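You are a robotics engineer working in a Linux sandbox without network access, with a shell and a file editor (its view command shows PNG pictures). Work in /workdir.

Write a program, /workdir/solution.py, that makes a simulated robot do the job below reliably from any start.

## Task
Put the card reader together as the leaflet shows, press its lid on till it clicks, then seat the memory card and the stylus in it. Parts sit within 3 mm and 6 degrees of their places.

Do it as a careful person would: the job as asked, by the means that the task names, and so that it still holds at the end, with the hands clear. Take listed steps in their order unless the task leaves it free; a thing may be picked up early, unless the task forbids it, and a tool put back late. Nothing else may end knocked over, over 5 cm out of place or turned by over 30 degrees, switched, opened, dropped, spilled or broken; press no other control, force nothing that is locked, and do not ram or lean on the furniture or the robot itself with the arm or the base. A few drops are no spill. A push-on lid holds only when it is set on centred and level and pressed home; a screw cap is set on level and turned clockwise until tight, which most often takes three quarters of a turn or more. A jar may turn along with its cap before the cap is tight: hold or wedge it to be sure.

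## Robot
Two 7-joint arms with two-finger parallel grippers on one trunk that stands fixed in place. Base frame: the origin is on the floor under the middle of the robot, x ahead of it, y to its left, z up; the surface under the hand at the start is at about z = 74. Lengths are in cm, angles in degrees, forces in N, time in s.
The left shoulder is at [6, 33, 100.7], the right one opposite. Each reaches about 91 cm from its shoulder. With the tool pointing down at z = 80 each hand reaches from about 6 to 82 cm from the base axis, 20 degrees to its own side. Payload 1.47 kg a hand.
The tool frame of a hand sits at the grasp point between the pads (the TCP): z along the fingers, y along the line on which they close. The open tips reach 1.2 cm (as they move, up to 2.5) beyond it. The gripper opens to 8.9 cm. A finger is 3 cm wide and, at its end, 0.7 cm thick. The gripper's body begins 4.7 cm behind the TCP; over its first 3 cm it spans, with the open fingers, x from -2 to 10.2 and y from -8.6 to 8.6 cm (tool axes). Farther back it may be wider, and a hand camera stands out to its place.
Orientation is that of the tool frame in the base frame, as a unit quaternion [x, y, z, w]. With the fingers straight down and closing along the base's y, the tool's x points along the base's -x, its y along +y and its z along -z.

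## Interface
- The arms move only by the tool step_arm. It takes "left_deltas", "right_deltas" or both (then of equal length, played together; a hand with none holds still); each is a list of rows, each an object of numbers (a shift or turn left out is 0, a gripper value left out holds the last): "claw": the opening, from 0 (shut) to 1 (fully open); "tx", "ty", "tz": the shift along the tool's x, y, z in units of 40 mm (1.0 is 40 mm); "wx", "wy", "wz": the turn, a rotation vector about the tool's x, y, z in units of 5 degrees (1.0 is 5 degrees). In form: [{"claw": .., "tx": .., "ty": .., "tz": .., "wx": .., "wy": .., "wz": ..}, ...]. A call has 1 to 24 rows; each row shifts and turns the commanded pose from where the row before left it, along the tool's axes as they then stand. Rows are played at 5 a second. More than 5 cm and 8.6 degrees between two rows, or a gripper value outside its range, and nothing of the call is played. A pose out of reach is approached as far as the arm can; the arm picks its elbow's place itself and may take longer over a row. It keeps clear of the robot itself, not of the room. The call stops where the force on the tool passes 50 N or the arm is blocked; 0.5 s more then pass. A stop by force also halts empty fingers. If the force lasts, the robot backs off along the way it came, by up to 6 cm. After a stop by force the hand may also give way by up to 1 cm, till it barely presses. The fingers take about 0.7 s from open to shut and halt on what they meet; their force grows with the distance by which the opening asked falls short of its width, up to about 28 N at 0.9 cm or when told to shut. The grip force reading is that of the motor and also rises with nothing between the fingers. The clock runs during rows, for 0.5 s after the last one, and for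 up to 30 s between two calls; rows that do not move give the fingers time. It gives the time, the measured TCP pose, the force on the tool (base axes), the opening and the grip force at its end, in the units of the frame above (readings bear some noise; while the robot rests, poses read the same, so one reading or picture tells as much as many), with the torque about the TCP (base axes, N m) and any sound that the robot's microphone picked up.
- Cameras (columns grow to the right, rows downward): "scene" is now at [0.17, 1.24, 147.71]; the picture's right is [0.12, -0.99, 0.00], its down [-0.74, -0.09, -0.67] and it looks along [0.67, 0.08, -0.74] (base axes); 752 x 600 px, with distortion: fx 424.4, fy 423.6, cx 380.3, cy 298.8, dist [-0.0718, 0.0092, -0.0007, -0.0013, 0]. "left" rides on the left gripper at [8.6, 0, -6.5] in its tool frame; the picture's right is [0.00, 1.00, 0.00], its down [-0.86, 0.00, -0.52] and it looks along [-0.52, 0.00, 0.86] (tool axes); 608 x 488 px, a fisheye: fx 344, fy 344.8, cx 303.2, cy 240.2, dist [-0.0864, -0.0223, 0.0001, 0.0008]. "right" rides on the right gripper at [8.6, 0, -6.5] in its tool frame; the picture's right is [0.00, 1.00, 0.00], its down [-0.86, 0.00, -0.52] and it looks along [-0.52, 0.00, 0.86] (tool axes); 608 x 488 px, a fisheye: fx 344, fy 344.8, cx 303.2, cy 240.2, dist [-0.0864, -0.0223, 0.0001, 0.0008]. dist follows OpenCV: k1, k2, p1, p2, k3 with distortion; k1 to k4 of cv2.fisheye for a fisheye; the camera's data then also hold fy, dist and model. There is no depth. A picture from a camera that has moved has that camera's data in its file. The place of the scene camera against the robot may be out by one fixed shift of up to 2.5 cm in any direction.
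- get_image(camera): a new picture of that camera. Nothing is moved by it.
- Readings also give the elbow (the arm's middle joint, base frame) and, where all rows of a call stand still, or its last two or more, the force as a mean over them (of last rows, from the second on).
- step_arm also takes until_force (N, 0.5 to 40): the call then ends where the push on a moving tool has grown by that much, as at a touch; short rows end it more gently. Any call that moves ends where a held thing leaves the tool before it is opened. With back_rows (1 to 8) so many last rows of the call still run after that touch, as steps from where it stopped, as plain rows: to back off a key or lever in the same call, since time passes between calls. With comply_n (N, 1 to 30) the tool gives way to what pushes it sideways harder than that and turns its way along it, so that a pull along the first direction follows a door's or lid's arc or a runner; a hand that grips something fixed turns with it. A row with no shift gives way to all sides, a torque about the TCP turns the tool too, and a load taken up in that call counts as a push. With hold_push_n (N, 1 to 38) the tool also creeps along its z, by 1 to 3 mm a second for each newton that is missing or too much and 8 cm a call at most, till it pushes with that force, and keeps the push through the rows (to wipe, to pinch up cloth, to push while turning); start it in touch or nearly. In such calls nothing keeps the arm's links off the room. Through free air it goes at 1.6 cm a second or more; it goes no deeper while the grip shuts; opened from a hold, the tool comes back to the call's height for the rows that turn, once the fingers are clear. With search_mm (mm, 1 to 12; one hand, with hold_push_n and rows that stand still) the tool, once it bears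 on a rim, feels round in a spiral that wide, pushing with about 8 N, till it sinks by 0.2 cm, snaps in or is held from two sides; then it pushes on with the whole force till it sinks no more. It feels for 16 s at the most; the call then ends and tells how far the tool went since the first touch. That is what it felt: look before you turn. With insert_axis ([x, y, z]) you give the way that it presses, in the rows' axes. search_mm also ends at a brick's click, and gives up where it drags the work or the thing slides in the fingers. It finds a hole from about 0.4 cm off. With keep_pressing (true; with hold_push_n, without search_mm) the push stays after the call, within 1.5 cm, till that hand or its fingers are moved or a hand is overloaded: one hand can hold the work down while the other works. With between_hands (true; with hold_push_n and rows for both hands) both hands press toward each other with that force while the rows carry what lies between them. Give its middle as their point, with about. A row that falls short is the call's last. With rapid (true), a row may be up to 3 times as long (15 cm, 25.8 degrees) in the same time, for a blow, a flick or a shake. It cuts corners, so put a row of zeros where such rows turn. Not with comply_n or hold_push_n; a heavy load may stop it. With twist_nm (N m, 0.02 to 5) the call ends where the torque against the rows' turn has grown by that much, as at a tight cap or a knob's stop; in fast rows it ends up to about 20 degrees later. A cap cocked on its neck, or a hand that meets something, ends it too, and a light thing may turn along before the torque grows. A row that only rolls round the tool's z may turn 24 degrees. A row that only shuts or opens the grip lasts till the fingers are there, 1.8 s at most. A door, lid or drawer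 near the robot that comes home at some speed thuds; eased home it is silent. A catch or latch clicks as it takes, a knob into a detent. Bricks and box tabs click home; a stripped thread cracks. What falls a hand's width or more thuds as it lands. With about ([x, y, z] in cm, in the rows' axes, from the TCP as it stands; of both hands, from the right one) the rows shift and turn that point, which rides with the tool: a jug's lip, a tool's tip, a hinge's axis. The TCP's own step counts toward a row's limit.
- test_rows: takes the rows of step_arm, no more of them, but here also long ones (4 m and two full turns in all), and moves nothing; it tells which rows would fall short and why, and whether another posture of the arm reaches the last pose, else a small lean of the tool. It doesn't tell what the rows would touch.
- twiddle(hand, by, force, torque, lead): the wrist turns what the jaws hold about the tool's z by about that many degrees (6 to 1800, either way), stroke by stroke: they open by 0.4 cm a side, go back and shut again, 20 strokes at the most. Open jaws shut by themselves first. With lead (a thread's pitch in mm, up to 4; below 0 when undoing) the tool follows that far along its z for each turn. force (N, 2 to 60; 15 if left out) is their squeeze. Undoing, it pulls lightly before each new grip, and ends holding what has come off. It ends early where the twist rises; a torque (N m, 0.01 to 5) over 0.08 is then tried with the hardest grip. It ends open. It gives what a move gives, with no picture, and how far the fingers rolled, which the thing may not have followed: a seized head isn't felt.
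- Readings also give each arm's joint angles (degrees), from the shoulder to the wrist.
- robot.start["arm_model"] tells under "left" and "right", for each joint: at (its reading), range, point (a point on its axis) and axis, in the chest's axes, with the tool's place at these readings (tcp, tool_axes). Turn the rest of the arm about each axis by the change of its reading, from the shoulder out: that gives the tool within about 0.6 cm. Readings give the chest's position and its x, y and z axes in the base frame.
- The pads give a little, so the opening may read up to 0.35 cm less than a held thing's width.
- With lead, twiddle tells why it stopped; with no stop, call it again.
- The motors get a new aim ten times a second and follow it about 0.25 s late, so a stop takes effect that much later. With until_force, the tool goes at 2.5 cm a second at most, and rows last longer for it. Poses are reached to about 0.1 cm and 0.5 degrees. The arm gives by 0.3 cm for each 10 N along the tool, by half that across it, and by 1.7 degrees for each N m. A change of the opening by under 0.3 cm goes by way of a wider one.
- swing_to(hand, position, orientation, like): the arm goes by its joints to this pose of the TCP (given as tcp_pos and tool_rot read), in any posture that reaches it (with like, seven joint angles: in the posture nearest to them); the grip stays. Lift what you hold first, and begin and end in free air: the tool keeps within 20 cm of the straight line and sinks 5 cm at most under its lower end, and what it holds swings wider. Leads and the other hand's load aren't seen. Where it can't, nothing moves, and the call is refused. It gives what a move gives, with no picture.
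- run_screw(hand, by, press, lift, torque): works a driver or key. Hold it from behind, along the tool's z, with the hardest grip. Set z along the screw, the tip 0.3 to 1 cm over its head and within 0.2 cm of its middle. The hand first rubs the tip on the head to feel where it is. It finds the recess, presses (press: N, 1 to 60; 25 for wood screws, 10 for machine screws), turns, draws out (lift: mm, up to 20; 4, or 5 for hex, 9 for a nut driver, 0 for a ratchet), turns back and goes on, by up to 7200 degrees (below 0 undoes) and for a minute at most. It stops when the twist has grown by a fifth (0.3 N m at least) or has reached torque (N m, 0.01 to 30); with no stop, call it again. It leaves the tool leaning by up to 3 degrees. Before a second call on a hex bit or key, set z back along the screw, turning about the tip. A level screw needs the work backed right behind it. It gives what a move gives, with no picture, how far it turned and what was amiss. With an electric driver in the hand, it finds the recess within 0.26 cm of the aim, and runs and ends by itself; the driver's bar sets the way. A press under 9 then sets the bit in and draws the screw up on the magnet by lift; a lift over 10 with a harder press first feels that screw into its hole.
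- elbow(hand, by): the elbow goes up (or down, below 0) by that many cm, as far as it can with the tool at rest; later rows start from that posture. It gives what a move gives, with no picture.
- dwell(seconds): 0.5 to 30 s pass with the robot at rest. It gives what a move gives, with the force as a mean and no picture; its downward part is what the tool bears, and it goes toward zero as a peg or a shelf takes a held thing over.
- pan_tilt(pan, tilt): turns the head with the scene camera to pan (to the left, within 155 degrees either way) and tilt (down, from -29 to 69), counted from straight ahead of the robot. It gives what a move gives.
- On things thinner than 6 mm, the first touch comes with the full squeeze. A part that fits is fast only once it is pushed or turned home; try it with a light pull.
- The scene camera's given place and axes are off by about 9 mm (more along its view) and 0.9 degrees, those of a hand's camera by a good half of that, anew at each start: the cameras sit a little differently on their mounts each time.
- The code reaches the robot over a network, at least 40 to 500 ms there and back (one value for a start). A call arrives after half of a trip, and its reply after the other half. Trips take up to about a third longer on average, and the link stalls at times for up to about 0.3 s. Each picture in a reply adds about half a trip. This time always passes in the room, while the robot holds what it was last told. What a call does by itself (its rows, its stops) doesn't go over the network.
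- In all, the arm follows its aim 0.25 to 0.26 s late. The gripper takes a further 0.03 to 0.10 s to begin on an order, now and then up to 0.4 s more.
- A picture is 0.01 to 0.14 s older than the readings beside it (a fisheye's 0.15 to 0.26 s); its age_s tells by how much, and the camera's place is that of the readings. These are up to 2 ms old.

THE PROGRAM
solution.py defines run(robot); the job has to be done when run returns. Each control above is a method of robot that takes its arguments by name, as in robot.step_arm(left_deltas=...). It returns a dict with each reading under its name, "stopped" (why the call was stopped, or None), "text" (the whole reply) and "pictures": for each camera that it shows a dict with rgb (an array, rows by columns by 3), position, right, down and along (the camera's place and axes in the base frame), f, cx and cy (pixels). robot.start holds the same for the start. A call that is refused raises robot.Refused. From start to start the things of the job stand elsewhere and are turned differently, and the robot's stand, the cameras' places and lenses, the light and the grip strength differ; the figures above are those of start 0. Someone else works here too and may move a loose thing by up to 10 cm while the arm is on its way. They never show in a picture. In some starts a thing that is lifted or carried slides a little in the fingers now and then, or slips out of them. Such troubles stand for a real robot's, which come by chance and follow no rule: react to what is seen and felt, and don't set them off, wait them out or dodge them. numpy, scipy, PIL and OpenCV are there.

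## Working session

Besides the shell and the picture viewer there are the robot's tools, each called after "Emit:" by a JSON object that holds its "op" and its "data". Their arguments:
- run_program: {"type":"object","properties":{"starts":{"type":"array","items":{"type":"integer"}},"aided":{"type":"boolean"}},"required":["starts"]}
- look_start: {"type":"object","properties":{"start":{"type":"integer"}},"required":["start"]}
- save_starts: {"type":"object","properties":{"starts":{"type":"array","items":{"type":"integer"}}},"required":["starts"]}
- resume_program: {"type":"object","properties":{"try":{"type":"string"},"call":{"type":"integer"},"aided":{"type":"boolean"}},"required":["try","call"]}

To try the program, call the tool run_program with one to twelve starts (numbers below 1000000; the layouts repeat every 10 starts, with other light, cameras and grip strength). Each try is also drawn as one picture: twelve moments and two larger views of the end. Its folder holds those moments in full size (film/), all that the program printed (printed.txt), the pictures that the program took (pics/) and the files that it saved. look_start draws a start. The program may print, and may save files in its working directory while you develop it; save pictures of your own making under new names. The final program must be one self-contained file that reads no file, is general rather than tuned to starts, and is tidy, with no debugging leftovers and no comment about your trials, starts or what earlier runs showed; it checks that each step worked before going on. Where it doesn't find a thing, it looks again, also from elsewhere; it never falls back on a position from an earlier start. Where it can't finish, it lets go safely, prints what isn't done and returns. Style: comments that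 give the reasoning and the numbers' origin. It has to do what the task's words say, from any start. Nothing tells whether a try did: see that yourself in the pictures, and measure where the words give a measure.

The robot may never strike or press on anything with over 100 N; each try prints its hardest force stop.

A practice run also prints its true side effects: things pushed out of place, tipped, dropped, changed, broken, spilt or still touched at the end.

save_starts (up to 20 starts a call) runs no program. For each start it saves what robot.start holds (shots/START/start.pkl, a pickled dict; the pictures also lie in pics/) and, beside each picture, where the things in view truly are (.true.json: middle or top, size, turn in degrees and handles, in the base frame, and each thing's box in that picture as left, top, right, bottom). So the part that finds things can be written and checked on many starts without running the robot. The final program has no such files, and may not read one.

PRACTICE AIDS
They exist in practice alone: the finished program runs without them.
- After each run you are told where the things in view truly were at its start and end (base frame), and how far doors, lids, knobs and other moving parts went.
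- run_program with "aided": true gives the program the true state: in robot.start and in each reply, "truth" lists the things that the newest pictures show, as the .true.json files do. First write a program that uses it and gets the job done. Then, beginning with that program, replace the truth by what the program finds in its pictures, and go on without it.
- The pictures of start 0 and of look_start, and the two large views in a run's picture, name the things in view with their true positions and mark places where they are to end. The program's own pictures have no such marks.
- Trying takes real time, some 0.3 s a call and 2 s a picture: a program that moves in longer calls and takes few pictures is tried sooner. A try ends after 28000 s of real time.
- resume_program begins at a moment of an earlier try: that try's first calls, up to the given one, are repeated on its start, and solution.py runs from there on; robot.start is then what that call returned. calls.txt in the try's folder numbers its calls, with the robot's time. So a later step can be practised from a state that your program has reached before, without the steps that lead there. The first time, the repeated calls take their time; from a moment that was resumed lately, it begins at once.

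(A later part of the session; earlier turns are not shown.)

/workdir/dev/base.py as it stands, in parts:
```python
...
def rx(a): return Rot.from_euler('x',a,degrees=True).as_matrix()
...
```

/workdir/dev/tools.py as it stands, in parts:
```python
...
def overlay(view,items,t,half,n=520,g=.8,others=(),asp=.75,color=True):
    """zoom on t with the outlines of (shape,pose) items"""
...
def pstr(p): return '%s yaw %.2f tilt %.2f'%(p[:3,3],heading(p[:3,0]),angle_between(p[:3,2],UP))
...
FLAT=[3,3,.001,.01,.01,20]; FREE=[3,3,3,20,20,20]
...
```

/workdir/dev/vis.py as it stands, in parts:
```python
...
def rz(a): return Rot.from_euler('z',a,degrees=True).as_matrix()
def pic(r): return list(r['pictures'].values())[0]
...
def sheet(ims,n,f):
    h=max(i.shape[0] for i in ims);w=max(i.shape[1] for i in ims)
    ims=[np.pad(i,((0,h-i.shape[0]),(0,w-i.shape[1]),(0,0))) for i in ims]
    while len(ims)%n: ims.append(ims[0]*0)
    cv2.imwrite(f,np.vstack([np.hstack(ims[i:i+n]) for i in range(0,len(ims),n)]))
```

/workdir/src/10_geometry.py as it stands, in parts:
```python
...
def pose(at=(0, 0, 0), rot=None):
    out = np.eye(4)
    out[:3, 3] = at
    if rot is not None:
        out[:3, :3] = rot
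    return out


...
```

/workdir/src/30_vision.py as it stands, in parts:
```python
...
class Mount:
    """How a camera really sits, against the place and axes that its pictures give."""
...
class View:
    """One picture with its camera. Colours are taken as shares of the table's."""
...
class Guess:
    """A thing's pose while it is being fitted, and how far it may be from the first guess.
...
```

View /workdir/start0/pics/000_scene.png

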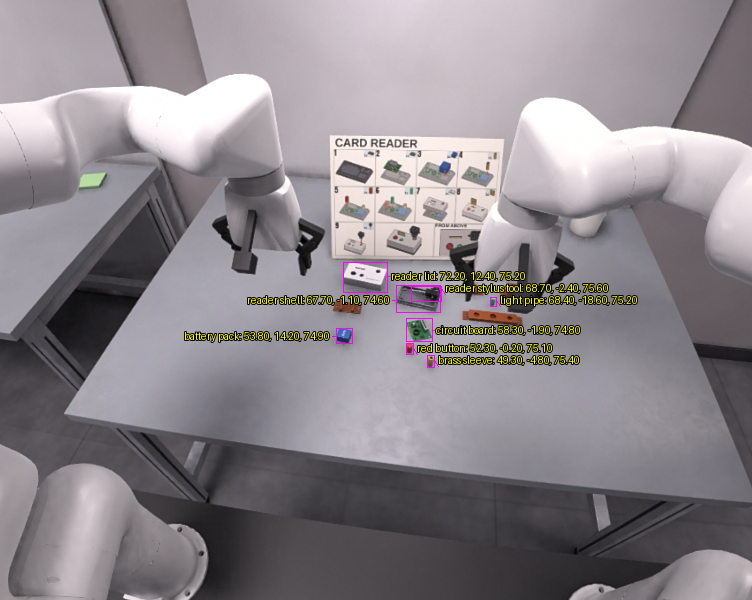

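```bash
cd /workdir; cat dev/vis.py; cat dev/e4.py; cat dev/c1.py; ls runs/005_start0 runs/005_start0/pics; cat runs/005_start0/printed.txt | tail -40; cat shots/0/*scene*.true.json 2>/dev/null | head -c 3000; ls shots/0 shots/0/pics
```

```text
import numpy as np,cv2,pickle,glob
from scipy.spatial.transform import Rotation as Rot
def rz(a): return Rot.from_euler('z',a,degrees=True).as_matrix()
def pic(r): return list(r['pictures'].values())[0]
def proj(c,P):
    M=np.array([c['right'],c['down'],c['along']]); q=(np.asarray(P,float)-c['position'])@M.T
    r=np.hypot(q[...,0],q[...,1])+1e-12; th=np.arctan2(r,q[...,2]); k=c['dist']
    if c['model']=='fisheye':
        d=th*(1+k[0]*th**2+k[1]*th**4+k[2]*th**6+k[3]*th**8)
        return np.stack([c['f']*d*q[...,0]/r+c['cx'],c['fy']*d*q[...,1]/r+c['cy']],-1)
    x=q[...,0]/q[...,2];y=q[...,1]/q[...,2];r2=x*x+y*y;g=1+k[0]*r2+k[1]*r2*r2
    return np.stack([c['f']*(x*g+2*k[2]*x*y+k[3]*(r2+2*x*x))+c['cx'],c['fy']*(y*g+k[2]*(r2+2*y*y)+2*k[3]*x*y)+c['cy']],-1)
def gam(im,g): return (255*(im/255.)**g).astype(np.uint8)
def plane(c,o,ex,ey,w,h,s,g=1,grid=True):
    u,v=np.meshgrid((np.arange(int(w*s))+.5)/s-w/2,h/2-(np.arange(int(h*s))+.5)/s)
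    P=np.array(o)+u[...,None]*ex+v[...,None]*ey
    m=proj(c,P).astype(np.float32)
    im=gam(cv2.remap(c['rgb'],m[...,0],m[...,1],cv2.INTER_CUBIC)[...,::-1],g).copy()
    if grid:
        for x in range(-int(w/2),int(w/2)+1):
            for y in range(-int(h/2),int(h/2)+1):
                cv2.drawMarker(im,(int((x+w/2)*s),int((h/2-y)*s)),(0,255,255) if x or y else (0,0,255),cv2.MARKER_CROSS,5)
    return im
def zoom(c,t,half,n=600,g=1):
    a=np.array(t)-c['position'];a/=np.linalg.norm(a);ex=np.cross(a,[0,0,1.]) if abs(a[2])<.97 else -c['right']
    ex=ex-a*(a@ex);ex/=np.linalg.norm(ex);ey=np.cross(ex,a)
    return plane(c,t,ex,ey,2*half,1.5*half,n/2/half,g,False)
def sheet(ims,n,f):
    h=max(i.shape[0] for i in ims);w=max(i.shape[1] for i in ims)
    ims=[np.pad(i,((0,h-i.shape[0]),(0,w-i.shape[1]),(0,0))) for i in ims]
    while len(ims)%n: ims.append(ims[0]*0)
    cv2.imwrite(f,np.vstack([np.hstack(ims[i:i+n]) for i in range(0,len(ims),n)]))
def run(robot):
    log={'start':robot.start}
    R=Arm(robot,'right',log);L=Arm(robot,'left',log)
    def both(pl,Rl,pr,Rr):
        a=L.rows(pl,Rl);b=R.rows(pr,Rr);n=max(len(a),len(b))+1
        r=robot.step_arm(left_deltas=a+[{}]*(n-len(a)),right_deltas=b+[{}]*(n-len(b)))
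        L.last=R.last=r;L.sync();R.sync()
        print(L.p,R.p,r['stopped'])
    both([35,42,100],down(0),[35,-42,100],down(0))
    L.snap('scene','scene')
    for i,(x,yl,yr,yaw,pitch) in enumerate([(48,34,-4,0,-12),(48,12,-26,0,-12),(64,14,-24,25,0),(64,34,-6,25,0)]):
        both([x,yl,93],down(yaw,pitch),[x,yr,93],down(-yaw,pitch))
        L.snap('left%d'%i);R.snap('right%d'%i)
    pickle.dump(log,open('log.pkl','wb'))
from tools import *
from collections import defaultdict
C=defaultdict(list);ALL={}
for s in range(10):
    L=pickle.load(open(f'runs/005_start{s}/log.pkl','rb'));T=truth_of(L)
    for c in ('left','right'):
        m=calib0([pic(L[c+'0'])],[8.88],nominal(s,c));ALL[s,c]=m.error
        for i in range(4):
            v=View(pic(L[c+str(i)]),m)
            hand=[(fing0(8.88),v.given@inverse(nominal(s,c)))]
            for n,t in T.items():
                if n not in SHAPES or (t['tilt'] and n!='stylus'): continue
                sh=SHAPES[n];p=pose([*t['centre'][:2],t['foot_top_z'][0]],rz(t['yaw']))
                if n=='stylus':
                    if s!=6: continue
                    R=rz(-81.2)@rx(90);p=pose(np.array([57.85,-17.38,75.05])-R@[0,0,3.45],R)
                cen=apply(p,sh.centre);uv=v.project(cen)
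                if not v.inside(uv,30) or uv[1]>330 or norm(cen-v.camera[:3,3])>36: continue
                g=np.stack(np.meshgrid(np.arange(-70,70),np.arange(-70,70)),-1).reshape(-1,2)+np.round(uv)
                d,col,w=look_through(v,[(sh,p)]+hand,v.rays(g))
                main=np.array(sh.solids[3 if n=='stylus' else 0].colour)
                ok=(w==0)&(norm(unit(col)-unit(main),1)<.02)&(col.mean(1)>.55*main.mean())
                ok=cv2.erode(ok.reshape(140,140).astype(np.uint8),np.ones((4,4))).ravel()>0
                if ok.sum()>8: C[n].append(np.percentile(v.sample(g[ok][None])[0],50,axis=0))
pickle.dump(ALL,open('dev/mounts005.pkl','wb'))
for n,x in C.items():
    x=np.array(x);hsv=cv2.cvtColor(x[None].astype(np.float32),cv2.COLOR_RGB2HSV)[0]
    if n=='button': hsv[:,0]=wrap(hsv[:,0])
    print(n,len(x),'rgb',np.median(x,0),'H',np.percentile(hsv[:,0],[2,50,98]),'S',np.percentile(hsv[:,1],[2,50,98]),'V',np.percentile(hsv[:,2],[2,50,98]))
runs/005_start0:
calls.txt
film
film.png
log.pkl
pics
printed.txt
solution.py

runs/005_start0/pics:
000_left.json
000_left.png
000_right.json
000_right.png
000_scene.json
000_scene.png
002_scene.json
002_scene.png
004_left.json
004_left.png
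005_right.json
005_right.png
008_left.json
008_left.png
009_right.json
009_right.png
011_left.json
011_left.png
012_right.json
012_right.png
014_left.json
014_left.png
015_right.json
015_right.png
[ 35.04  41.84 100.13] [ 35.03 -42.   100.1 ] None
[48.04 34.   92.98] [48.2  -4.15 92.76] None
[48.05 12.12 92.82] [ 47.85 -26.05  92.88] None
[63.98 13.8  93.18] [ 63.95 -23.88  93.07] None
[63.88 34.26 92.89] [64.26 -6.   93.06] None
shots/0:
pics
start.pkl

shots/0/pics:
000_left.json
000_left.png
000_left.true.json
000_right.json
000_right.png
000_right.true.json
000_scene.json
000_scene.png
000_scene.true.json
```

```bash
cd /workdir; ls v | head -80; python -c "
import pickle
d=pickle.load(open('shots/0/start.pkl','rb'))
print(d.keys()); print(d['arm_model'])
L=pickle.load(open('runs/005_start0/log.pkl','rb'))
for t in L['scene']['truth']: print(t)
print(L['left0']['text']); print(L['left0']['reading'])
"
```

```text
a.png
b.png
dict_keys(['stopped', 'text', 'time_s', 'left_tcp_pos', 'left_tool_rot', 'left_wrist_force', 'left_ft_torque', 'left_grip_width', 'left_finger_force', 'left_joint angles', 'left_elbow', 'right_tcp_pos', 'right_tool_rot', 'right_wrist_force', 'right_ft_torque', 'right_grip_width', 'right_finger_force', 'right_joint angles', 'right_elbow', 'chest position', 'chest axes', 'head pan, tilt', 'pictures', 'arm_model'])
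{'left': {'at': [76.44, -20.45, -54.71, 119.35, -17.3, 73.53, -151.43], 'range': [[-175.0, 175.0], [-116.0, 118.0], [-175.0, 175.0], [-3.0, 181.0], [-175.0, 175.0], [-95.0, 178.0], [-175.0, 175.0]], 'point': [[6.0, 33.0, 0.0], [6.0, 33.0, 0.0], [3.6, 42.95, 27.45], [8.43, 41.19, 28.51], [40.23, 26.52, 25.9], [40.23, 26.52, 25.9], [46.91, 22.89, 16.21]], 'axis': [[0.0, 0.0, -1.0], [0.9721, 0.2345, 0.0], [0.0819, -0.3397, -0.937], [0.3822, 0.8789, -0.2852], [-0.8424, 0.4583, 0.2833], [0.4779, 0.8784, 0.0], [-0.0002, 0.0001, 1.0]], 'slides': [False, False, False, False, False, False, False], 'tcp': [46.91, 22.89, 1.23], 'tool_axes': [[-1.0, -0.0004, -0.0002], [-0.0004, 1.0, -0.0001], [0.0002, -0.0001, -1.0]]}, 'right': {'at': [47.06, -8.91, -18.02, 116.31, -2.88, 72.2, -149.9], 'range': [[-175.0, 175.0], [-116.0, 118.0], [-175.0, 175.0], [-3.0, 181.0], [-175.0, 175.0], [-95.0, 178.0], [-175.0, 175.0]], 'point': [[6.0, -33.0, 0.0], [6.0, -33.0, 0.0], [2.91, -36.32, 28.95], [7.46, -33.82, 29.72], [37.9, -16.6, 26.62], [37.9, -16.6, 26.62], [44.48, -12.79, 16.92]], 'axis': [[0.0, 0.0, 1.0], [-0.732, 0.6813, 0.0], [-0.1056, -0.1134, 0.9879], [-0.488, 0.8715, 0.0479], [0.8235, 0.4779, -0.3057], [-0.5019, 0.8649, 0.0], [-0.0001, 0.0, -1.0]], 'slides': [False, False, False, False, False, False, False], 'tcp': [44.48, -12.79, 1.94], 'tool_axes': [[-1.0, -0.0005, 0.0001], [-0.0005, 1.0, 0.0], [-0.0001, 0.0, -1.0]]}}
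{'name': 'reader shell', 'centre': [67.7, -1.1, 74.6], 'size': [9.6, 5.6, 1.3], 'yaw': -98.0, 'tilt': 0, 'foot_top_z': [74.0, 75.3]}
{'name': 'circuit board', 'centre': [58.3, -1.9, 74.8], 'size': [5.5, 4.3, 1.6], 'yaw': -156.0, 'tilt': 0, 'foot_top_z': [74.0, 75.6]}
{'name': 'battery pack', 'centre': [53.8, 14.2, 74.9], 'size': [2.4, 2.8, 1.8], 'yaw': -7.0, 'tilt': 0, 'foot_top_z': [74.0, 75.8]}
{'name': 'brass sleeve', 'centre': [49.3, -4.8, 75.4], 'size': [1.1, 1.1, 2.8], 'yaw': -64.0, 'tilt': 0, 'foot_top_z': [74.0, 76.8]}
{'name': 'red button', 'centre': [52.3, -0.2, 75.1], 'size': [1.3, 1.3, 2.2], 'yaw': 164.0, 'tilt': 0, 'foot_top_z': [74.0, 76.2]}
{'name': 'light pipe', 'centre': [68.4, -18.6, 75.2], 'size': [1.0, 1.0, 2.4], 'yaw': -106.0, 'tilt': 0, 'foot_top_z': [74.0, 76.4]}
{'name': 'memory card', 'centre': [72.0, -13.5, 76.0], 'size': [2.4, 0.2, 3.2], 'yaw': -90.0, 'tilt': 0, 'foot_top_z': [74.4, 77.6]}
{'name': 'reader stylus tool', 'centre': [68.7, -2.4, 75.6], 'size': [3.9, 2.1, 6.9], 'yaw': -13.0, 'tilt': 79, 'foot_top_z': [73.9, 77.4]}
{'name': 'reader lid', 'centre': [72.2, 12.4, 75.2], 'size': [9.6, 5.6, 2.4], 'yaw': -98.0, 'tilt': 0, 'foot_top_z': [74.0, 76.4]}
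taken
{'stopped': None, 'time_s': 6.2, 'left_tcp_pos': [48.04, 34.0, 92.98], 'left_tool_rot': [-0.002, 0.995, 0.002, -0.104], 'left_wrist_force': [0.4, -0.4, 0.3], 'left_ft_torque': [0.0, 0.01, 0.04], 'left_grip_width': 8.89, 'left_finger_force': 0.0, 'left_joint angles': [98.6, -27.0, -90.5, 117.7, -25.7, 76.5, -159.5], 'left_elbow': [13.24, 45.62, 126.92], 'right_tcp_pos': [48.2, -4.15, 92.76], 'right_tool_rot': [0.0, 0.994, -0.003, -0.106], 'right_wrist_force': [0.0, 0.6, 0.5], 'right_ft_torque': [0.03, 0.01, 0.02], 'right_grip_width': 8.88, 'right_finger_force': 0.1, 'right_joint angles': [61.2, 21.3, -34.6, 98.5, 17.8, 75.7, -158.9], 'right_elbow': [15.9, -21.56, 126.31], "left joints allow a turn about the tool's z of": [40.0, -350.0], "right joints allow a turn about the tool's z of": [360.0, -20.0], 'chest position': [-0.02, 0.01, 100.69], 'chest axes': [[1.0, 0.0, 0.0], [0.0, 1.0, 0.0], [0.0, 0.0, 1.0]], 'head pan, tilt': [6.8, 47.8], 'truth': [{'name': 'reader shell', 'centre': [67.7, -1.1, 74.6], 'size': [9.6, 5.6, 1.3], 'yaw': -98.0, 'tilt': 0, 'foot_top_z': [74.0, 75.3]}, {'name': 'circuit board', 'centre': [58.3, -1.9, 74.8], 'size': [5.5, 4.3, 1.6], 'yaw': -156.0, 'tilt': 0, 'foot_top_z': [74.0, 75.6]}, {'name': 'battery pack', 'centre': [53.8, 14.2, 74.9], 'size': [2.4, 2.8, 1.8], 'yaw': -7.0, 'tilt': 0, 'foot_top_z': [74.0, 75.8]}, {'name': 'brass sleeve', 'centre': [49.3, -4.8, 75.4], 'size': [1.1, 1.1, 2.8], 'yaw': -64.0, 'tilt': 0, 'foot_top_z': [74.0, 76.8]}, {'name': 'red button', 'centre': [52.3, -0.2, 75.1], 'size': [1.3, 1.3, 2.2], 'yaw': 164.0, 'tilt': 0, 'foot_top_z': [74.0, 76.2]}, {'name': 'light pipe', 'centre': [68.4, -18.6, 75.2], 'size': [1.0, 1.0, 2.4], 'yaw': -106.0, 'tilt': 0, 'foot_top_z': [74.0, 76.4]}, {'name': 'memory card', 'centre':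 [72.0, -13.5, 76.0], 'size': [2.4, 0.2, 3.2], 'yaw': -90.0, 'tilt': 0, 'foot_top_z': [74.4, 77.6]}, {'name': 'reader stylus tool', 'centre': [68.7, -2.4, 75.6], 'size': [3.9, 2.1, 6.9], 'yaw': -13.0, 'tilt': 79, 'foot_top_z': [73.9, 77.4]}, {'name': 'reader lid', 'centre': [72.2, 12.4, 75.2], 'size': [9.6, 5.6, 2.4], 'yaw': -98.0, 'tilt': 0, 'foot_top_z': [74.0, 76.4]}, {'name': 'leaflet', 'centre': [90.4, 2.4, 87.3], 'size': [42.0, 19.3, 26.5], 'yaw': -82.0, 'tilt': 0, 'foot_top_z': [74.0, 100.5]}]}
```

```bash
cd /workdir; cat > dev/t1.py <<'E'
from tools import *
import sys
s=int(sys.argv[1])
L=pickle.load(open(f'runs/005_start{s}/log.pkl','rb'))
ims=[np.ascontiguousarray(pic(L[c+str(i)])['rgb'][::-1,::-1,::-1]) for i in range(4) for c in('left','right')]
sheet(ims,4,'v/sv.png')
E
PYTHONPATH=dev python dev/t1.py 3
```

```text
Traceback (most recent call last):
  File "/workdir/dev/t1.py", line 1, in <module>
    from tools import *
  File "/workdir/dev/tools.py", line 3, in <module>
    for f in sorted(glob.glob('/workdir/src/*.py')): exec(compile(open(f).read(),f,'exec'))
                                                     ~~~~^^^^^^^^^^^^^^^^^^^^^^^^^^^^^^^^^^
  File "/workdir/src/10_geometry.py", line 4, in <module>
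    import cv2
ModuleNotFoundError: No module named 'cv2'
```

View /workdir/v/sv.png

```text
The path /workdir/v/sv.png does not exist. Please provide a valid path.
```

```bash
cd /workdir; python dev/t1.py 3
```

```text
(no output)
```

View /workdir/v/sv.png

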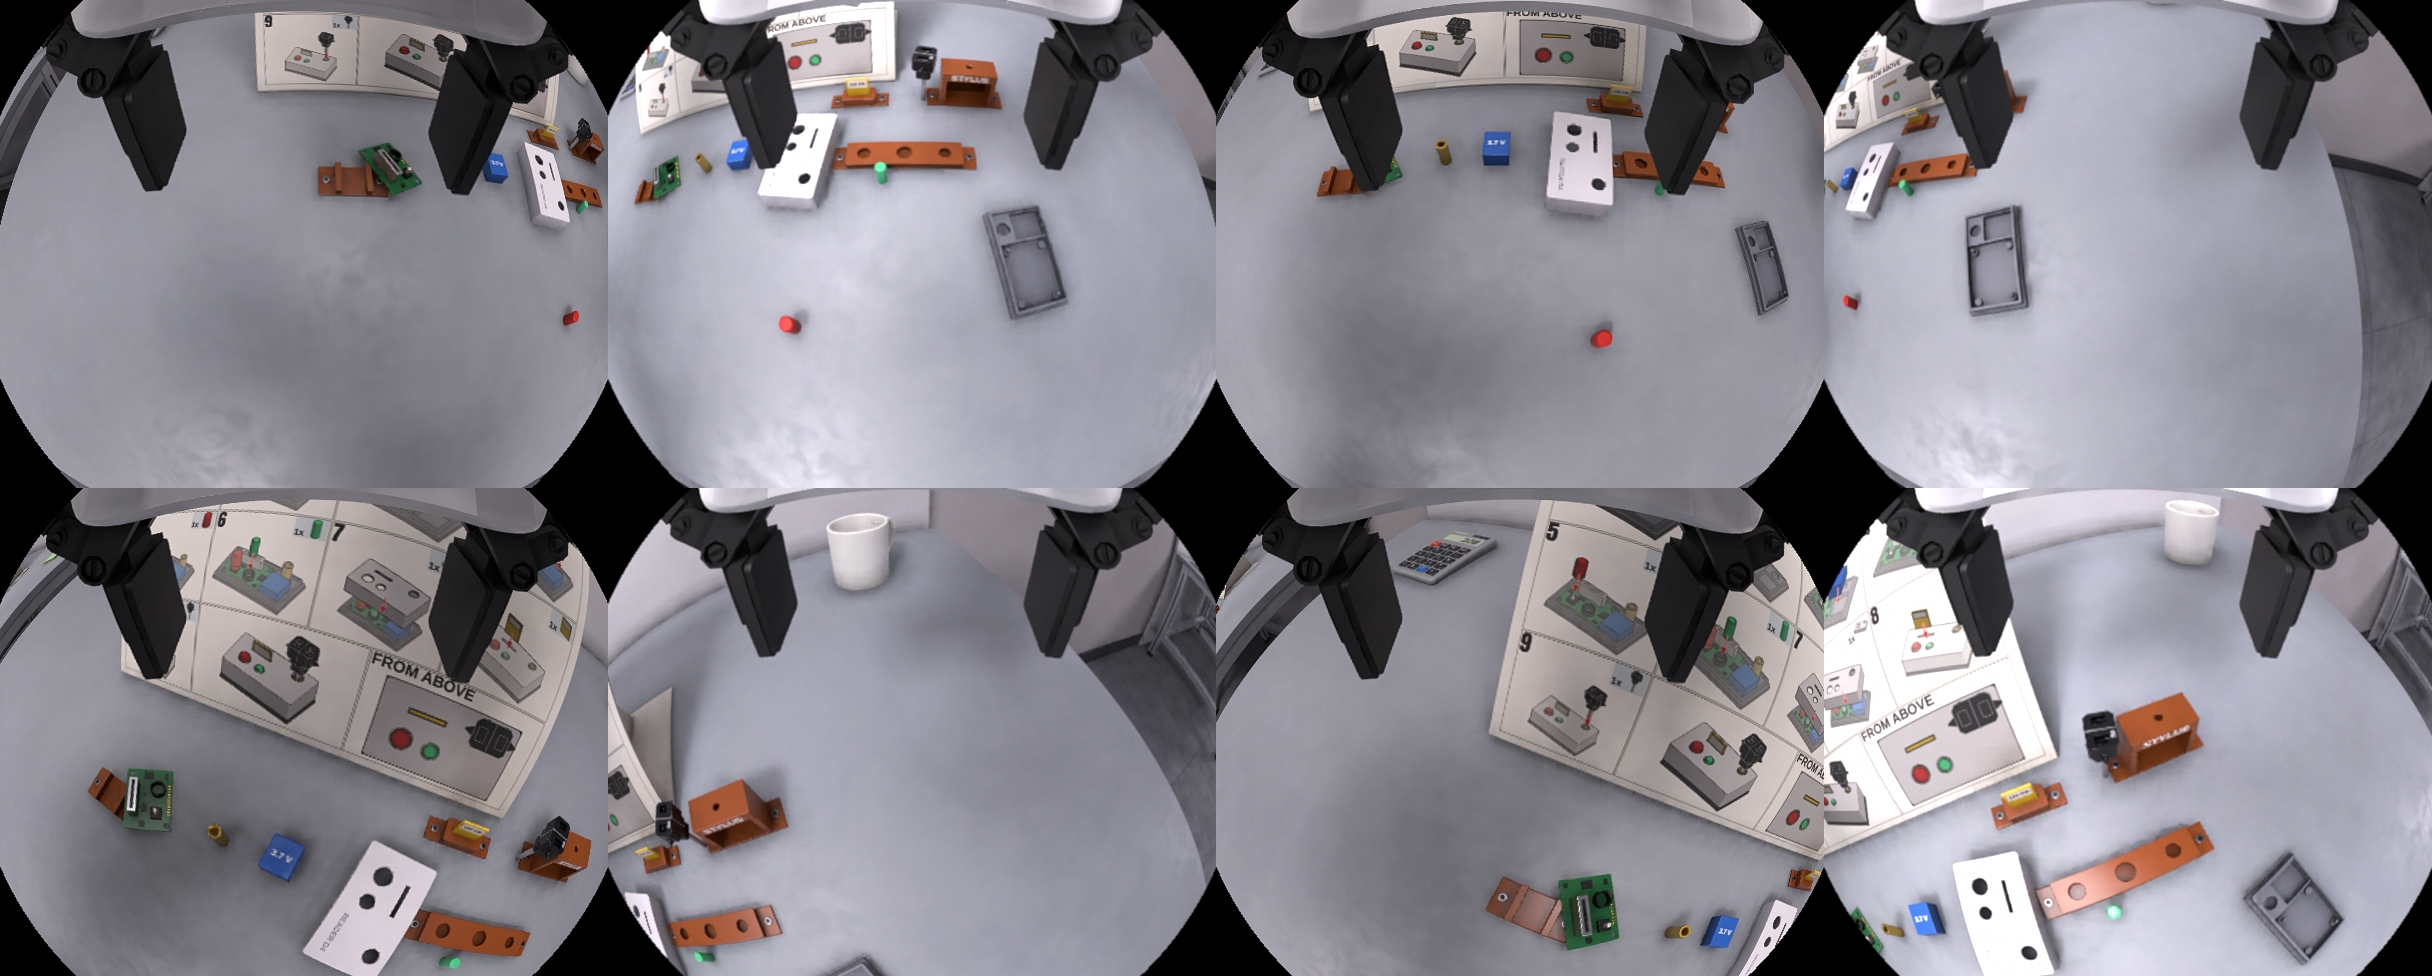

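```bash
cd /workdir; cat dev/m8.py; cat dev/m7.py; python - <<'E'
import pickle
for r in ('002_start0','003_start7','004_start6'):
    import glob
    print(glob.glob(f'runs/{r}/*'))
    L=pickle.load(open(f'runs/{r}/log.pkl','rb')); print(r,list(L.keys()))
E
```

```text
from tools import *
L=pickle.load(open('runs/004_start6/log.pkl','rb'))
m=Mount();m.error=pickle.load(open('dev/m6right.pkl','rb'))
VV=lambda n,k:[View(pic(L[n+'_%d'%i]),m) for i in range(k)]
V=VV('sty',9);VC=VV('card',4);VS=VV('stand',3)
R=rz(-81.2)@rx(90);p=pose(np.array([57.85,-17.38,75.05])-R@[0,0,3.45],R)
# plane: u = stylus z, v = stylus x, normal = stylus y (up)
F=p@pose(rot=np.array([[0,0,1],[1,0,0],[0,1,0]]).T)
a=ortho(V[3],F,0,7.6,4.4,70,.5,(3.5,0),.5);b=ortho(V[3],F,1.05,3.6,4.4,70,.5,(5.5,0),.5)
c=ortho(V[1],p,6.9,4.4,3,70,.5,(0,0),.5)
G=p@pose(rot=np.array([[0,0,1],[0,1,0],[-1,0,0]]).T)
d=ortho(V[4],G,1.35,4,3,70,.5,(5.5,0),.5)
S=pose([67,-29.5,74],rz(-90))
e=ortho(VS[0],S@pose(rot=rx(90)),1.1,11,6,40,.8,(0,2.5));f=ortho(VS[2],S@pose(rot=rz(-90)@rx(90)),2.7,6,6,40,.8,(0,2.5))
g=ortho(VS[1],S,0.2,11,5,40,.8);h=ortho(VS[1],S,5,7,5,40,.8);i=ortho(VC[2],pose([59,-23.5,74],rz(-90)),.9,15,4,40,.8)
L5=pickle.load(open('runs/004_start6/log.pkl','rb'));ml=Mount();ml.error=pickle.load(open('dev/m6left.pkl','rb'))
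j=ortho(View(pic(L5['board_0']),ml),pose([59,14,74],rz(-90)),.2,12,6,40,.8);k=ortho(View(pic(L5['bat_0']),ml),pose([59,14,74],rz(-90)),.2,12,6,40,.8)
def row(l,W=1420):
    H=max(x.shape[0] for x in l);r=np.hstack([np.pad(x,((0,H-x.shape[0]),(0,4),(0,0))) for x in l]);return np.pad(r,((0,4),(0,W-r.shape[1]),(0,0)))
cv2.imwrite('v/b.png',np.vstack([row([a,b,c,d]),row([e,f,g,h]),row([j,k])]))
from tools import *
L=pickle.load(open('runs/004_start6/log.pkl','rb'))
m=Mount();m.error=pickle.load(open('dev/m6right.pkl','rb'))
VV=lambda n,k:[View(pic(L[n+'_%d'%i]),m) for i in range(k)]
V=VV('sty',9);VC=VV('card',4);VS=VV('stand',3);VB=VV('button',2);VL=VV('sleeve',2)
K=(.22,.22,.23);M=(np.nan,)*3;O=(1.05,.58,.38)
D=lambda f:{k:v for k,v in zip(f.__code__.co_varnames,f.__defaults__)}
def sty(sd=.45,z1=3.65,nw=1.3,z2=4.85,cl=1.7,cw=1.7,z3=5.25,hl=2.6,hw=2.1,hc=.3,top=6.9,cz=5.6,cd=.6,tip=1.95):
    return Shape([prism(disc(sd,sides=16),0,z1,M),prism(oblong(nw,nw,.08),z1,z2,K),prism(oblong(cl,cw,.2),z2,z3,K),prism(oblong(hl,hw,hc),z3,top,K)]+
      [turned([(hl/2,cd),(tip,.04)],K,place=pose([0,0,cz],ry(a)),sides=12) for a in (90,-90)])
def card(w=2.4,t=.2,h=3.2): return Shape([prism(oblong(w,t),0,h,(1.3,1.1,.35))])
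def holder(l=6.0,w=1.7,t=.15,bl=3.4,bw=1.7,h=1.2): return Shape([prism(oblong(l,w),0,t,O),prism(oblong(bl,bw,.08),t,h,O)])
def rack(l=12,w=2.4,t=.15,bl=9.8,bw=2.4,h=.9,a=3.4,d0=1.2,d1=1.4,d2=1.1): return Shape([prism(oblong(l,w),0,t,O),prism(oblong(bl,bw,.08),t,h,O,[prism(disc(d,x),t,h) for d,x in((d0,-a),(d1,0),(d2,a))])])
def stand(l=7.6,w=2.8,t=.15,bl=5.4,bw=2.8,h=4.0,d=.6): return Shape([prism(oblong(l,w),0,t,O),prism(oblong(bl,bw),t,h,O,[prism(disc(d,sides=12),h-1,h)])])
def cyl(d=1.,h=2.4,c=.1,col=None): return Shape([turned([(0,d),(h-c,d),(h,d-2*c)],CY)])
def run(f,p,slack,views,fixed='',n=5,mm=()):
    P=D(f);g=Guess(f(**P),p,slack);fit([g],views,(16,10,6,4,2))
    for k in range(n):
        P=refine(f,P,[k for k in P if k not in fixed.split()],[(views,g.pose)],reach=8 if k<1 else 5 if k<3 else 2,prior=.2)
        g=Guess(f(**P),g.pose,slack);fit([g],views,(4,2,1.5),mounts=mm)
    print(f.__name__,pstr(g.pose),round(g.agreement,2));show(P);return g
R=rz(-81)@rx(90)
g=run(sty,pose(np.array([57.9,-17.4,75.05])-R@[0,0,3.45],R),[1,1,1,5,5,5],V,'top')
print(g.centre)
c=run(card,pose([67,-18.5,74.4],rz(-90)),[1,1,.001,2,2,2],VC+VS)
h=run(holder,pose([67,-18.5,74],rz(-90)),FLAT,VC+VS+V[:2])
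r=run(rack,pose([59,-23.5,74],rz(-90)),FLAT,V+VC+VS)
s=run(stand,pose([67,-29.5,74],rz(-90)),FLAT,VS+VC+VL[:1])
CY=(1.3,.3,.32);cyl.__defaults__=(1.3,2.2,.12);b=run(cyl,pose([40.6,-25,74]),[1,1,.001,.01,.01,.01],VB)
CY=(.45,1.15,.75);cyl.__defaults__=(1.,2.4,.1);q=run(cyl,pose([64.1,-15.5,74]),[1,1,.001,.01,.01,.01],V+VC)
CY=(.95,.8,.42);cyl.__defaults__=(1.1,2.8,.03);l=run(cyl,pose([55.1,-24.6,74]),[1,1,.001,.01,.01,.01],VL+V)
it=[(x.shape,x.pose) for x in (g,c,h,r,s,q,l)]
sheet([overlay(V[i],it,g.centre,4.8,500,.5) for i in (1,3,4,8)]+[overlay(VC[3],it,c.centre,9,500,.8),overlay(VS[0],it,s.centre,9,500,.8)],3,'v/b.png')
['runs/002_start0/film', 'runs/002_start0/calls.txt', 'runs/002_start0/solution.py', 'runs/002_start0/printed.txt', 'runs/002_start0/pics', 'runs/002_start0/log.pkl', 'runs/002_start0/film.png']
002_start0 ['a', 'leaf0', 'leaf1', 'leaf2', 'leaf3', 'shell', 'board', 'lid', 'bat', 'cyl', 'rack', 'sty']
['runs/003_start7/film', 'runs/003_start7/calls.txt', 'runs/003_start7/solution.py', 'runs/003_start7/printed.txt', 'runs/003_start7/pics', 'runs/003_start7/log.pkl', 'runs/003_start7/film.png']
003_start7 ['fing1', 'fing0.8', 'fing0.6', 'fing0.4', 'fing0.2', 'fing0.1', 'fing0', 'shell_0', 'shell_1', 'shell_2', 'shell_3', 'shell_4', 'shell_5', 'shell_6', 'shell_7', 'shell_8', 'shell_9', 'lid_0', 'lid_1', 'lid_2', 'lid_3', 'lid_4', 'lid_5', 'lid_6', 'lid_7']
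['runs/004_start6/film', 'runs/004_start6/calls.txt', 'runs/004_start6/solution.py', 'runs/004_start6/printed.txt', 'runs/004_start6/pics', 'runs/004_start6/log.pkl', 'runs/004_start6/film.png']
004_start6 ['lfing1', 'lfing0.6', 'lfing0.3', 'lfing0.12', 'lfing0', 'board_0', 'board_1', 'board_2', 'board_3', 'board_4', 'board_5', 'board_6', 'board_7', 'board_8', 'bat_0', 'bat_1', 'bat_2', 'bat_3', 'rfing1', 'rfing0.6', 'rfing0.3', 'rfing0.12', 'rfing0', 'button_0', 'button_1', 'sleeve_0', 'sleeve_1', 'sty_0', 'sty_1', 'sty_2', 'sty_3', 'sty_4', 'sty_5', 'sty_6', 'sty_7', 'sty_8', 'card_0', 'card_1', 'card_2', 'card_3', 'stand_0', 'stand_1', 'stand_2', 'shell_0', 'shell_1', 'shell_2', 'shell_3', 'shell_4']
```

```bash
cd /workdir; cat runs/004_start6/solution.py | tail -36; cat runs/004_start6/printed.txt | tail -30; cat runs/004_start6/calls.txt | head -20
```

```text
    A.go([A.p[0],A.p[1],max(safe,A.p[2])])
    return y0
def run(robot):
    log={}
    R=Arm(robot,'right',log);L=Arm(robot,'left',log)
    R.go([40,-45,102])
    L.go([35,25,84])
    for c in (1,.6,.3,.12,0):
        L.play([dict(claw=c)]*3); L.snap('lfing%g'%c); log['lfing%g'%c]['w']=L.last['left_grip_width']
    L.play([dict(claw=1)]*3)
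    def show(tag,r): print('T',tag,r['left_tcp_pos'],r['left_tool_rot'],r['left_wrist_force'],r['time_s'])
    for i in range(3): show('still',L.play([{}]))
    for d in [.05]*5+[-.05]*5+[.02]*5: show('ty %g'%d,L.play([dict(ty=d/4)]))
    for d in [.05]*3+[-.05]*3: show('tx %g'%d,L.play([dict(tx=d/4)]))
    for d in [.5]*6+[-.5]*6: show('tz %g'%d,L.play([dict(tz=d/4)]))
    for d in [3,-3]*3: show('tz %g'%d,L.play([dict(tz=d/4)]))
    for d in [3,-3]*2: show('tz slow %g'%d,L.play([dict(tz=d/4/12)]*12))
    for i in range(3): show('still',L.play([{}]*3))
    t=[52,18.8,74.5]
    y=ring(L,'board',t,[(1,0,82,10.5),(1,35,30,9),(46,15,55,9),(91,0,82,10.5),(91,35,30,9),(136,15,55,9),(181,0,82,10.5),(181,25,40,9),(271,25,40,9)])
    turn_to(L,[50,10,90],y,57,0)
    t=[50.4,10.8,74.9]
    y=ring(L,'bat',t,[(57,0,80,10),(57,30,35,9),(147,25,40,9),(237,25,40,9)],57)
    turn_to(L,[40,45,100],y,0,0)
    R.go([35,-35,84])
    for c in (1,.6,.3,.12,0):
        R.play([dict(claw=c)]*3); R.snap('rfing%g'%c); log['rfing%g'%c]['w']=R.last['right_grip_width']
    R.play([dict(claw=1)]*3)
    ring(R,'button',[40.6,-25,75.1],[(0,40,20,8),(0,0,80,10)])
    ring(R,'sleeve',[55.1,-24.6,75.4],[(0,40,20,8),(0,0,85,11)])
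    t=[57.9,-17.4,75]
    y=ring(R,'sty',t,[(9,0,82,12),(9,30,35,9),(-36,15,55,9),(-81,0,82,11),(-81,25,40,9),(-126,15,55,10),(-171,0,82,12),(-171,10,55,11),(-261,20,45,9)])
    y=ring(R,'card',[67,-18.5,76],[(-180,10,55,11),(-90,0,75,13),(0,0,80,12),(0,20,45,10)],y)
    y=ring(R,'stand',[67,-28.5,76],[(0,20,45,12),(0,0,80,14),(-90,15,50,12)],y)
    y=ring(R,'shell',[62.9,-3.3,74.6],[(-41,0,80,12),(-41,30,35,12),(49,0,80,12),(49,25,40,11),(4,20,45,11)],y)
    pickle.dump(log,open('log.pkl','wb'))
T tx -0.05 [35.01, 25.13, 83.98] [0.0, 1.0, 0.0, 0.0] [0.4, 0.0, 0.0] 39.8
T tx -0.05 [35.01, 25.13, 83.98] [0.0, 1.0, 0.0, 0.0] [-0.1, 0.2, -0.3] 40.8
T tx -0.05 [35.01, 25.13, 83.98] [0.0, 1.0, 0.0, 0.0] [0.2, -1.2, -0.3] 41.8
T tz 0.5 [35.05, 25.08, 83.48] [0.0, 1.0, 0.0, 0.0] [0.2, -0.3, 0.0] 42.8
T tz 0.5 [34.98, 25.11, 82.93] [0.0, 1.0, 0.0, 0.0] [0.4, -0.7, -0.6] 43.8
T tz 0.5 [35.02, 25.09, 82.49] [0.0, 1.0, 0.0, 0.0] [0.1, 0.2, -0.2] 44.8
T tz 0.5 [34.96, 25.12, 81.98] [0.0, 1.0, 0.0, 0.0] [0.2, -0.5, -0.2] 45.8
T tz 0.5 [35.03, 25.13, 81.52] [-0.001, 1.0, 0.0, 0.0] [0.2, 0.5, -0.1] 46.9
T tz 0.5 [34.97, 25.1, 80.99] [-0.001, 1.0, 0.0, -0.001] [-0.9, 0.9, 0.8] 47.9
T tz -0.5 [34.95, 25.09, 81.47] [0.0, 1.0, 0.0, 0.001] [-0.4, -0.2, -0.2] 48.9
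T tz -0.5 [34.99, 25.13, 81.96] [0.0, 1.0, 0.0, 0.0] [0.9, -0.1, -0.2] 49.9
T tz -0.5 [35.0, 25.12, 82.55] [0.0, 1.0, 0.0, 0.0] [0.9, 1.0, -0.1] 50.9
T tz -0.5 [35.06, 25.07, 83.04] [0.0, 1.0, 0.0, 0.001] [0.0, -0.2, 0.4] 52.0
T tz -0.5 [35.02, 25.0, 83.53] [0.0, 1.0, 0.0, 0.001] [-0.4, 0.3, 0.8] 53.0
T tz -0.5 [34.97, 25.09, 83.93] [-0.001, 1.0, 0.0, 0.0] [-0.4, -0.1, -0.2] 54.0
T tz 3 [34.94, 25.17, 80.87] [-0.001, 1.0, 0.0, -0.001] [-0.5, 0.9, -0.8] 55.0
T tz -3 [35.07, 25.11, 84.05] [0.0, 1.0, 0.0, 0.001] [-0.6, -0.4, 0.7] 56.0
T tz 3 [35.08, 25.19, 81.06] [-0.001, 1.0, 0.0, -0.001] [0.2, -0.3, -0.8] 57.1
T tz -3 [35.0, 25.24, 83.99] [0.0, 1.0, 0.0, 0.001] [-0.8, 0.4, 0.5] 58.0
T tz 3 [34.98, 25.34, 80.91] [-0.001, 1.0, 0.001, -0.001] [-0.1, -0.2, 0.4] 59.0
T tz -3 [34.91, 25.18, 83.86] [-0.001, 1.0, 0.0, 0.001] [-0.3, 0.1, 0.4] 60.1
T tz slow 3 [34.99, 25.16, 81.03] [0.0, 1.0, 0.0, -0.001] [-0.2, 0.4, -0.1] 63.3
T tz slow -3 [35.03, 25.09, 84.04] [0.0, 1.0, 0.0, 0.0] [0.1, -0.2, -0.2] 66.5
T tz slow 3 [34.96, 25.14, 81.02] [0.0, 1.0, 0.0, 0.0] [-0.1, -0.3, -0.3] 69.7
T tz slow -3 [34.97, 25.11, 84.03] [0.0, 1.0, 0.0, 0.0] [-0.4, -0.1, 0.0] 72.8
T still [34.96, 25.11, 84.01] [0.0, 1.0, 0.0, 0.0] [0.6, 0.1, 0.6] 74.2
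T still [34.96, 25.11, 84.01] [0.0, 1.0, 0.0, 0.0] [-0.3, 0.3, 0.0] 75.6
T still [34.96, 25.11, 84.01] [0.0, 1.0, 0.0, 0.0] [-0.6, 0.0, -0.5] 77.0
go right [67.18  1.62 88.  ] -> [66.42  0.57 88.05] angerr 16.91 [-0.6, 0.4, 1.0] 358.6
go right [67.18  1.62 79.92] -> [66.42  0.56 87.68] angerr 16.34 [-0.5, -0.1, -0.2] 359.6
1 2.6 s step_arm
2 4.8 s step_arm
3 6.2 s step_arm
4 6.5 s get_image
5 8.5 s step_arm
6 8.8 s get_image
7 10.7 s step_arm
8 11.1 s get_image
9 13.0 s step_arm
10 13.3 s get_image
11 15.1 s step_arm
12 15.4 s get_image
13 17.6 s step_arm
14 18.6 s step_arm
15 19.6 s step_arm
16 20.7 s step_arm
17 21.7 s step_arm
18 22.7 s step_arm
19 23.8 s step_arm
20 24.8 s step_arm
```

```bash
cd /workdir; cat > dev/t2.py <<'E'
from tools import *
from vis import zoom
L=pickle.load(open('runs/004_start6/log.pkl','rb'))
m=Mount();m.error=pickle.load(open('dev/m6right.pkl','rb'))
VV=lambda n,k:[View(pic(L[n+'_%d'%i]),m) for i in range(k)]
V=VV('sty',9);VC=VV('card',4);VS=VV('stand',3)
R=rz(-81)@rx(90)
g=Guess(SHAPES['stylus'],pose(np.array([57.9,-17.4,75.05])-R@[0,0,3.45],R),[1,1,1,5,5,5]);fit([g],V,(10,6,4,2,1.5));print(pstr(g.pose),g.agreement)
G=[Guess(SHAPES[n],pose(p,rz(-90)),FLAT) for n,p in (('card',[67,-18.5,74.4]),('card holder',[67,-18.5,74]),('rack',[59,-23.5,74]),('stand',[67.4,-29.8,74]))]
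fit(G,VC+VS+V[:3],(12,8,4,2,1.5))
for x in G: print(pstr(x.pose),x.agreement)
it=[(x.shape,x.pose) for x in [g]+G]
sheet([overlay(V[i],it,g.centre,4.8,600,.5) for i in (0,1,3,4,7,8)]+[overlay(VC[3],it,G[0].centre,9,600,.8),overlay(VS[0],it,G[3].centre,9,600,.8),overlay(VC[2],it,G[2].centre,9,600,.8)],3,'v/b.png')
L=pickle.load(open('runs/002_start0/log.pkl','rb'))
sheet([np.ascontiguousarray(pic(L['leaf%d'%i])['rgb'][::-1,::-1,::-1]) for i in range(4)],2,'v/a.png')
E
python dev/t2.py
```

```text
[ 61.236 -16.867  74.995] yaw -81.74 tilt 89.40 0.4889491835883525
[ 66.957 -18.468  74.4  ] yaw -90.09 tilt 0.00 0.7016711255811432
[ 66.966 -18.458  74.   ] yaw -90.10 tilt 0.00 0.8178628474930525
[ 58.953 -23.221  74.   ] yaw -90.20 tilt 0.00 0.6650582388540687
[ 67.44  -29.951  74.   ] yaw -90.26 tilt 0.00 0.6921412845934257
```

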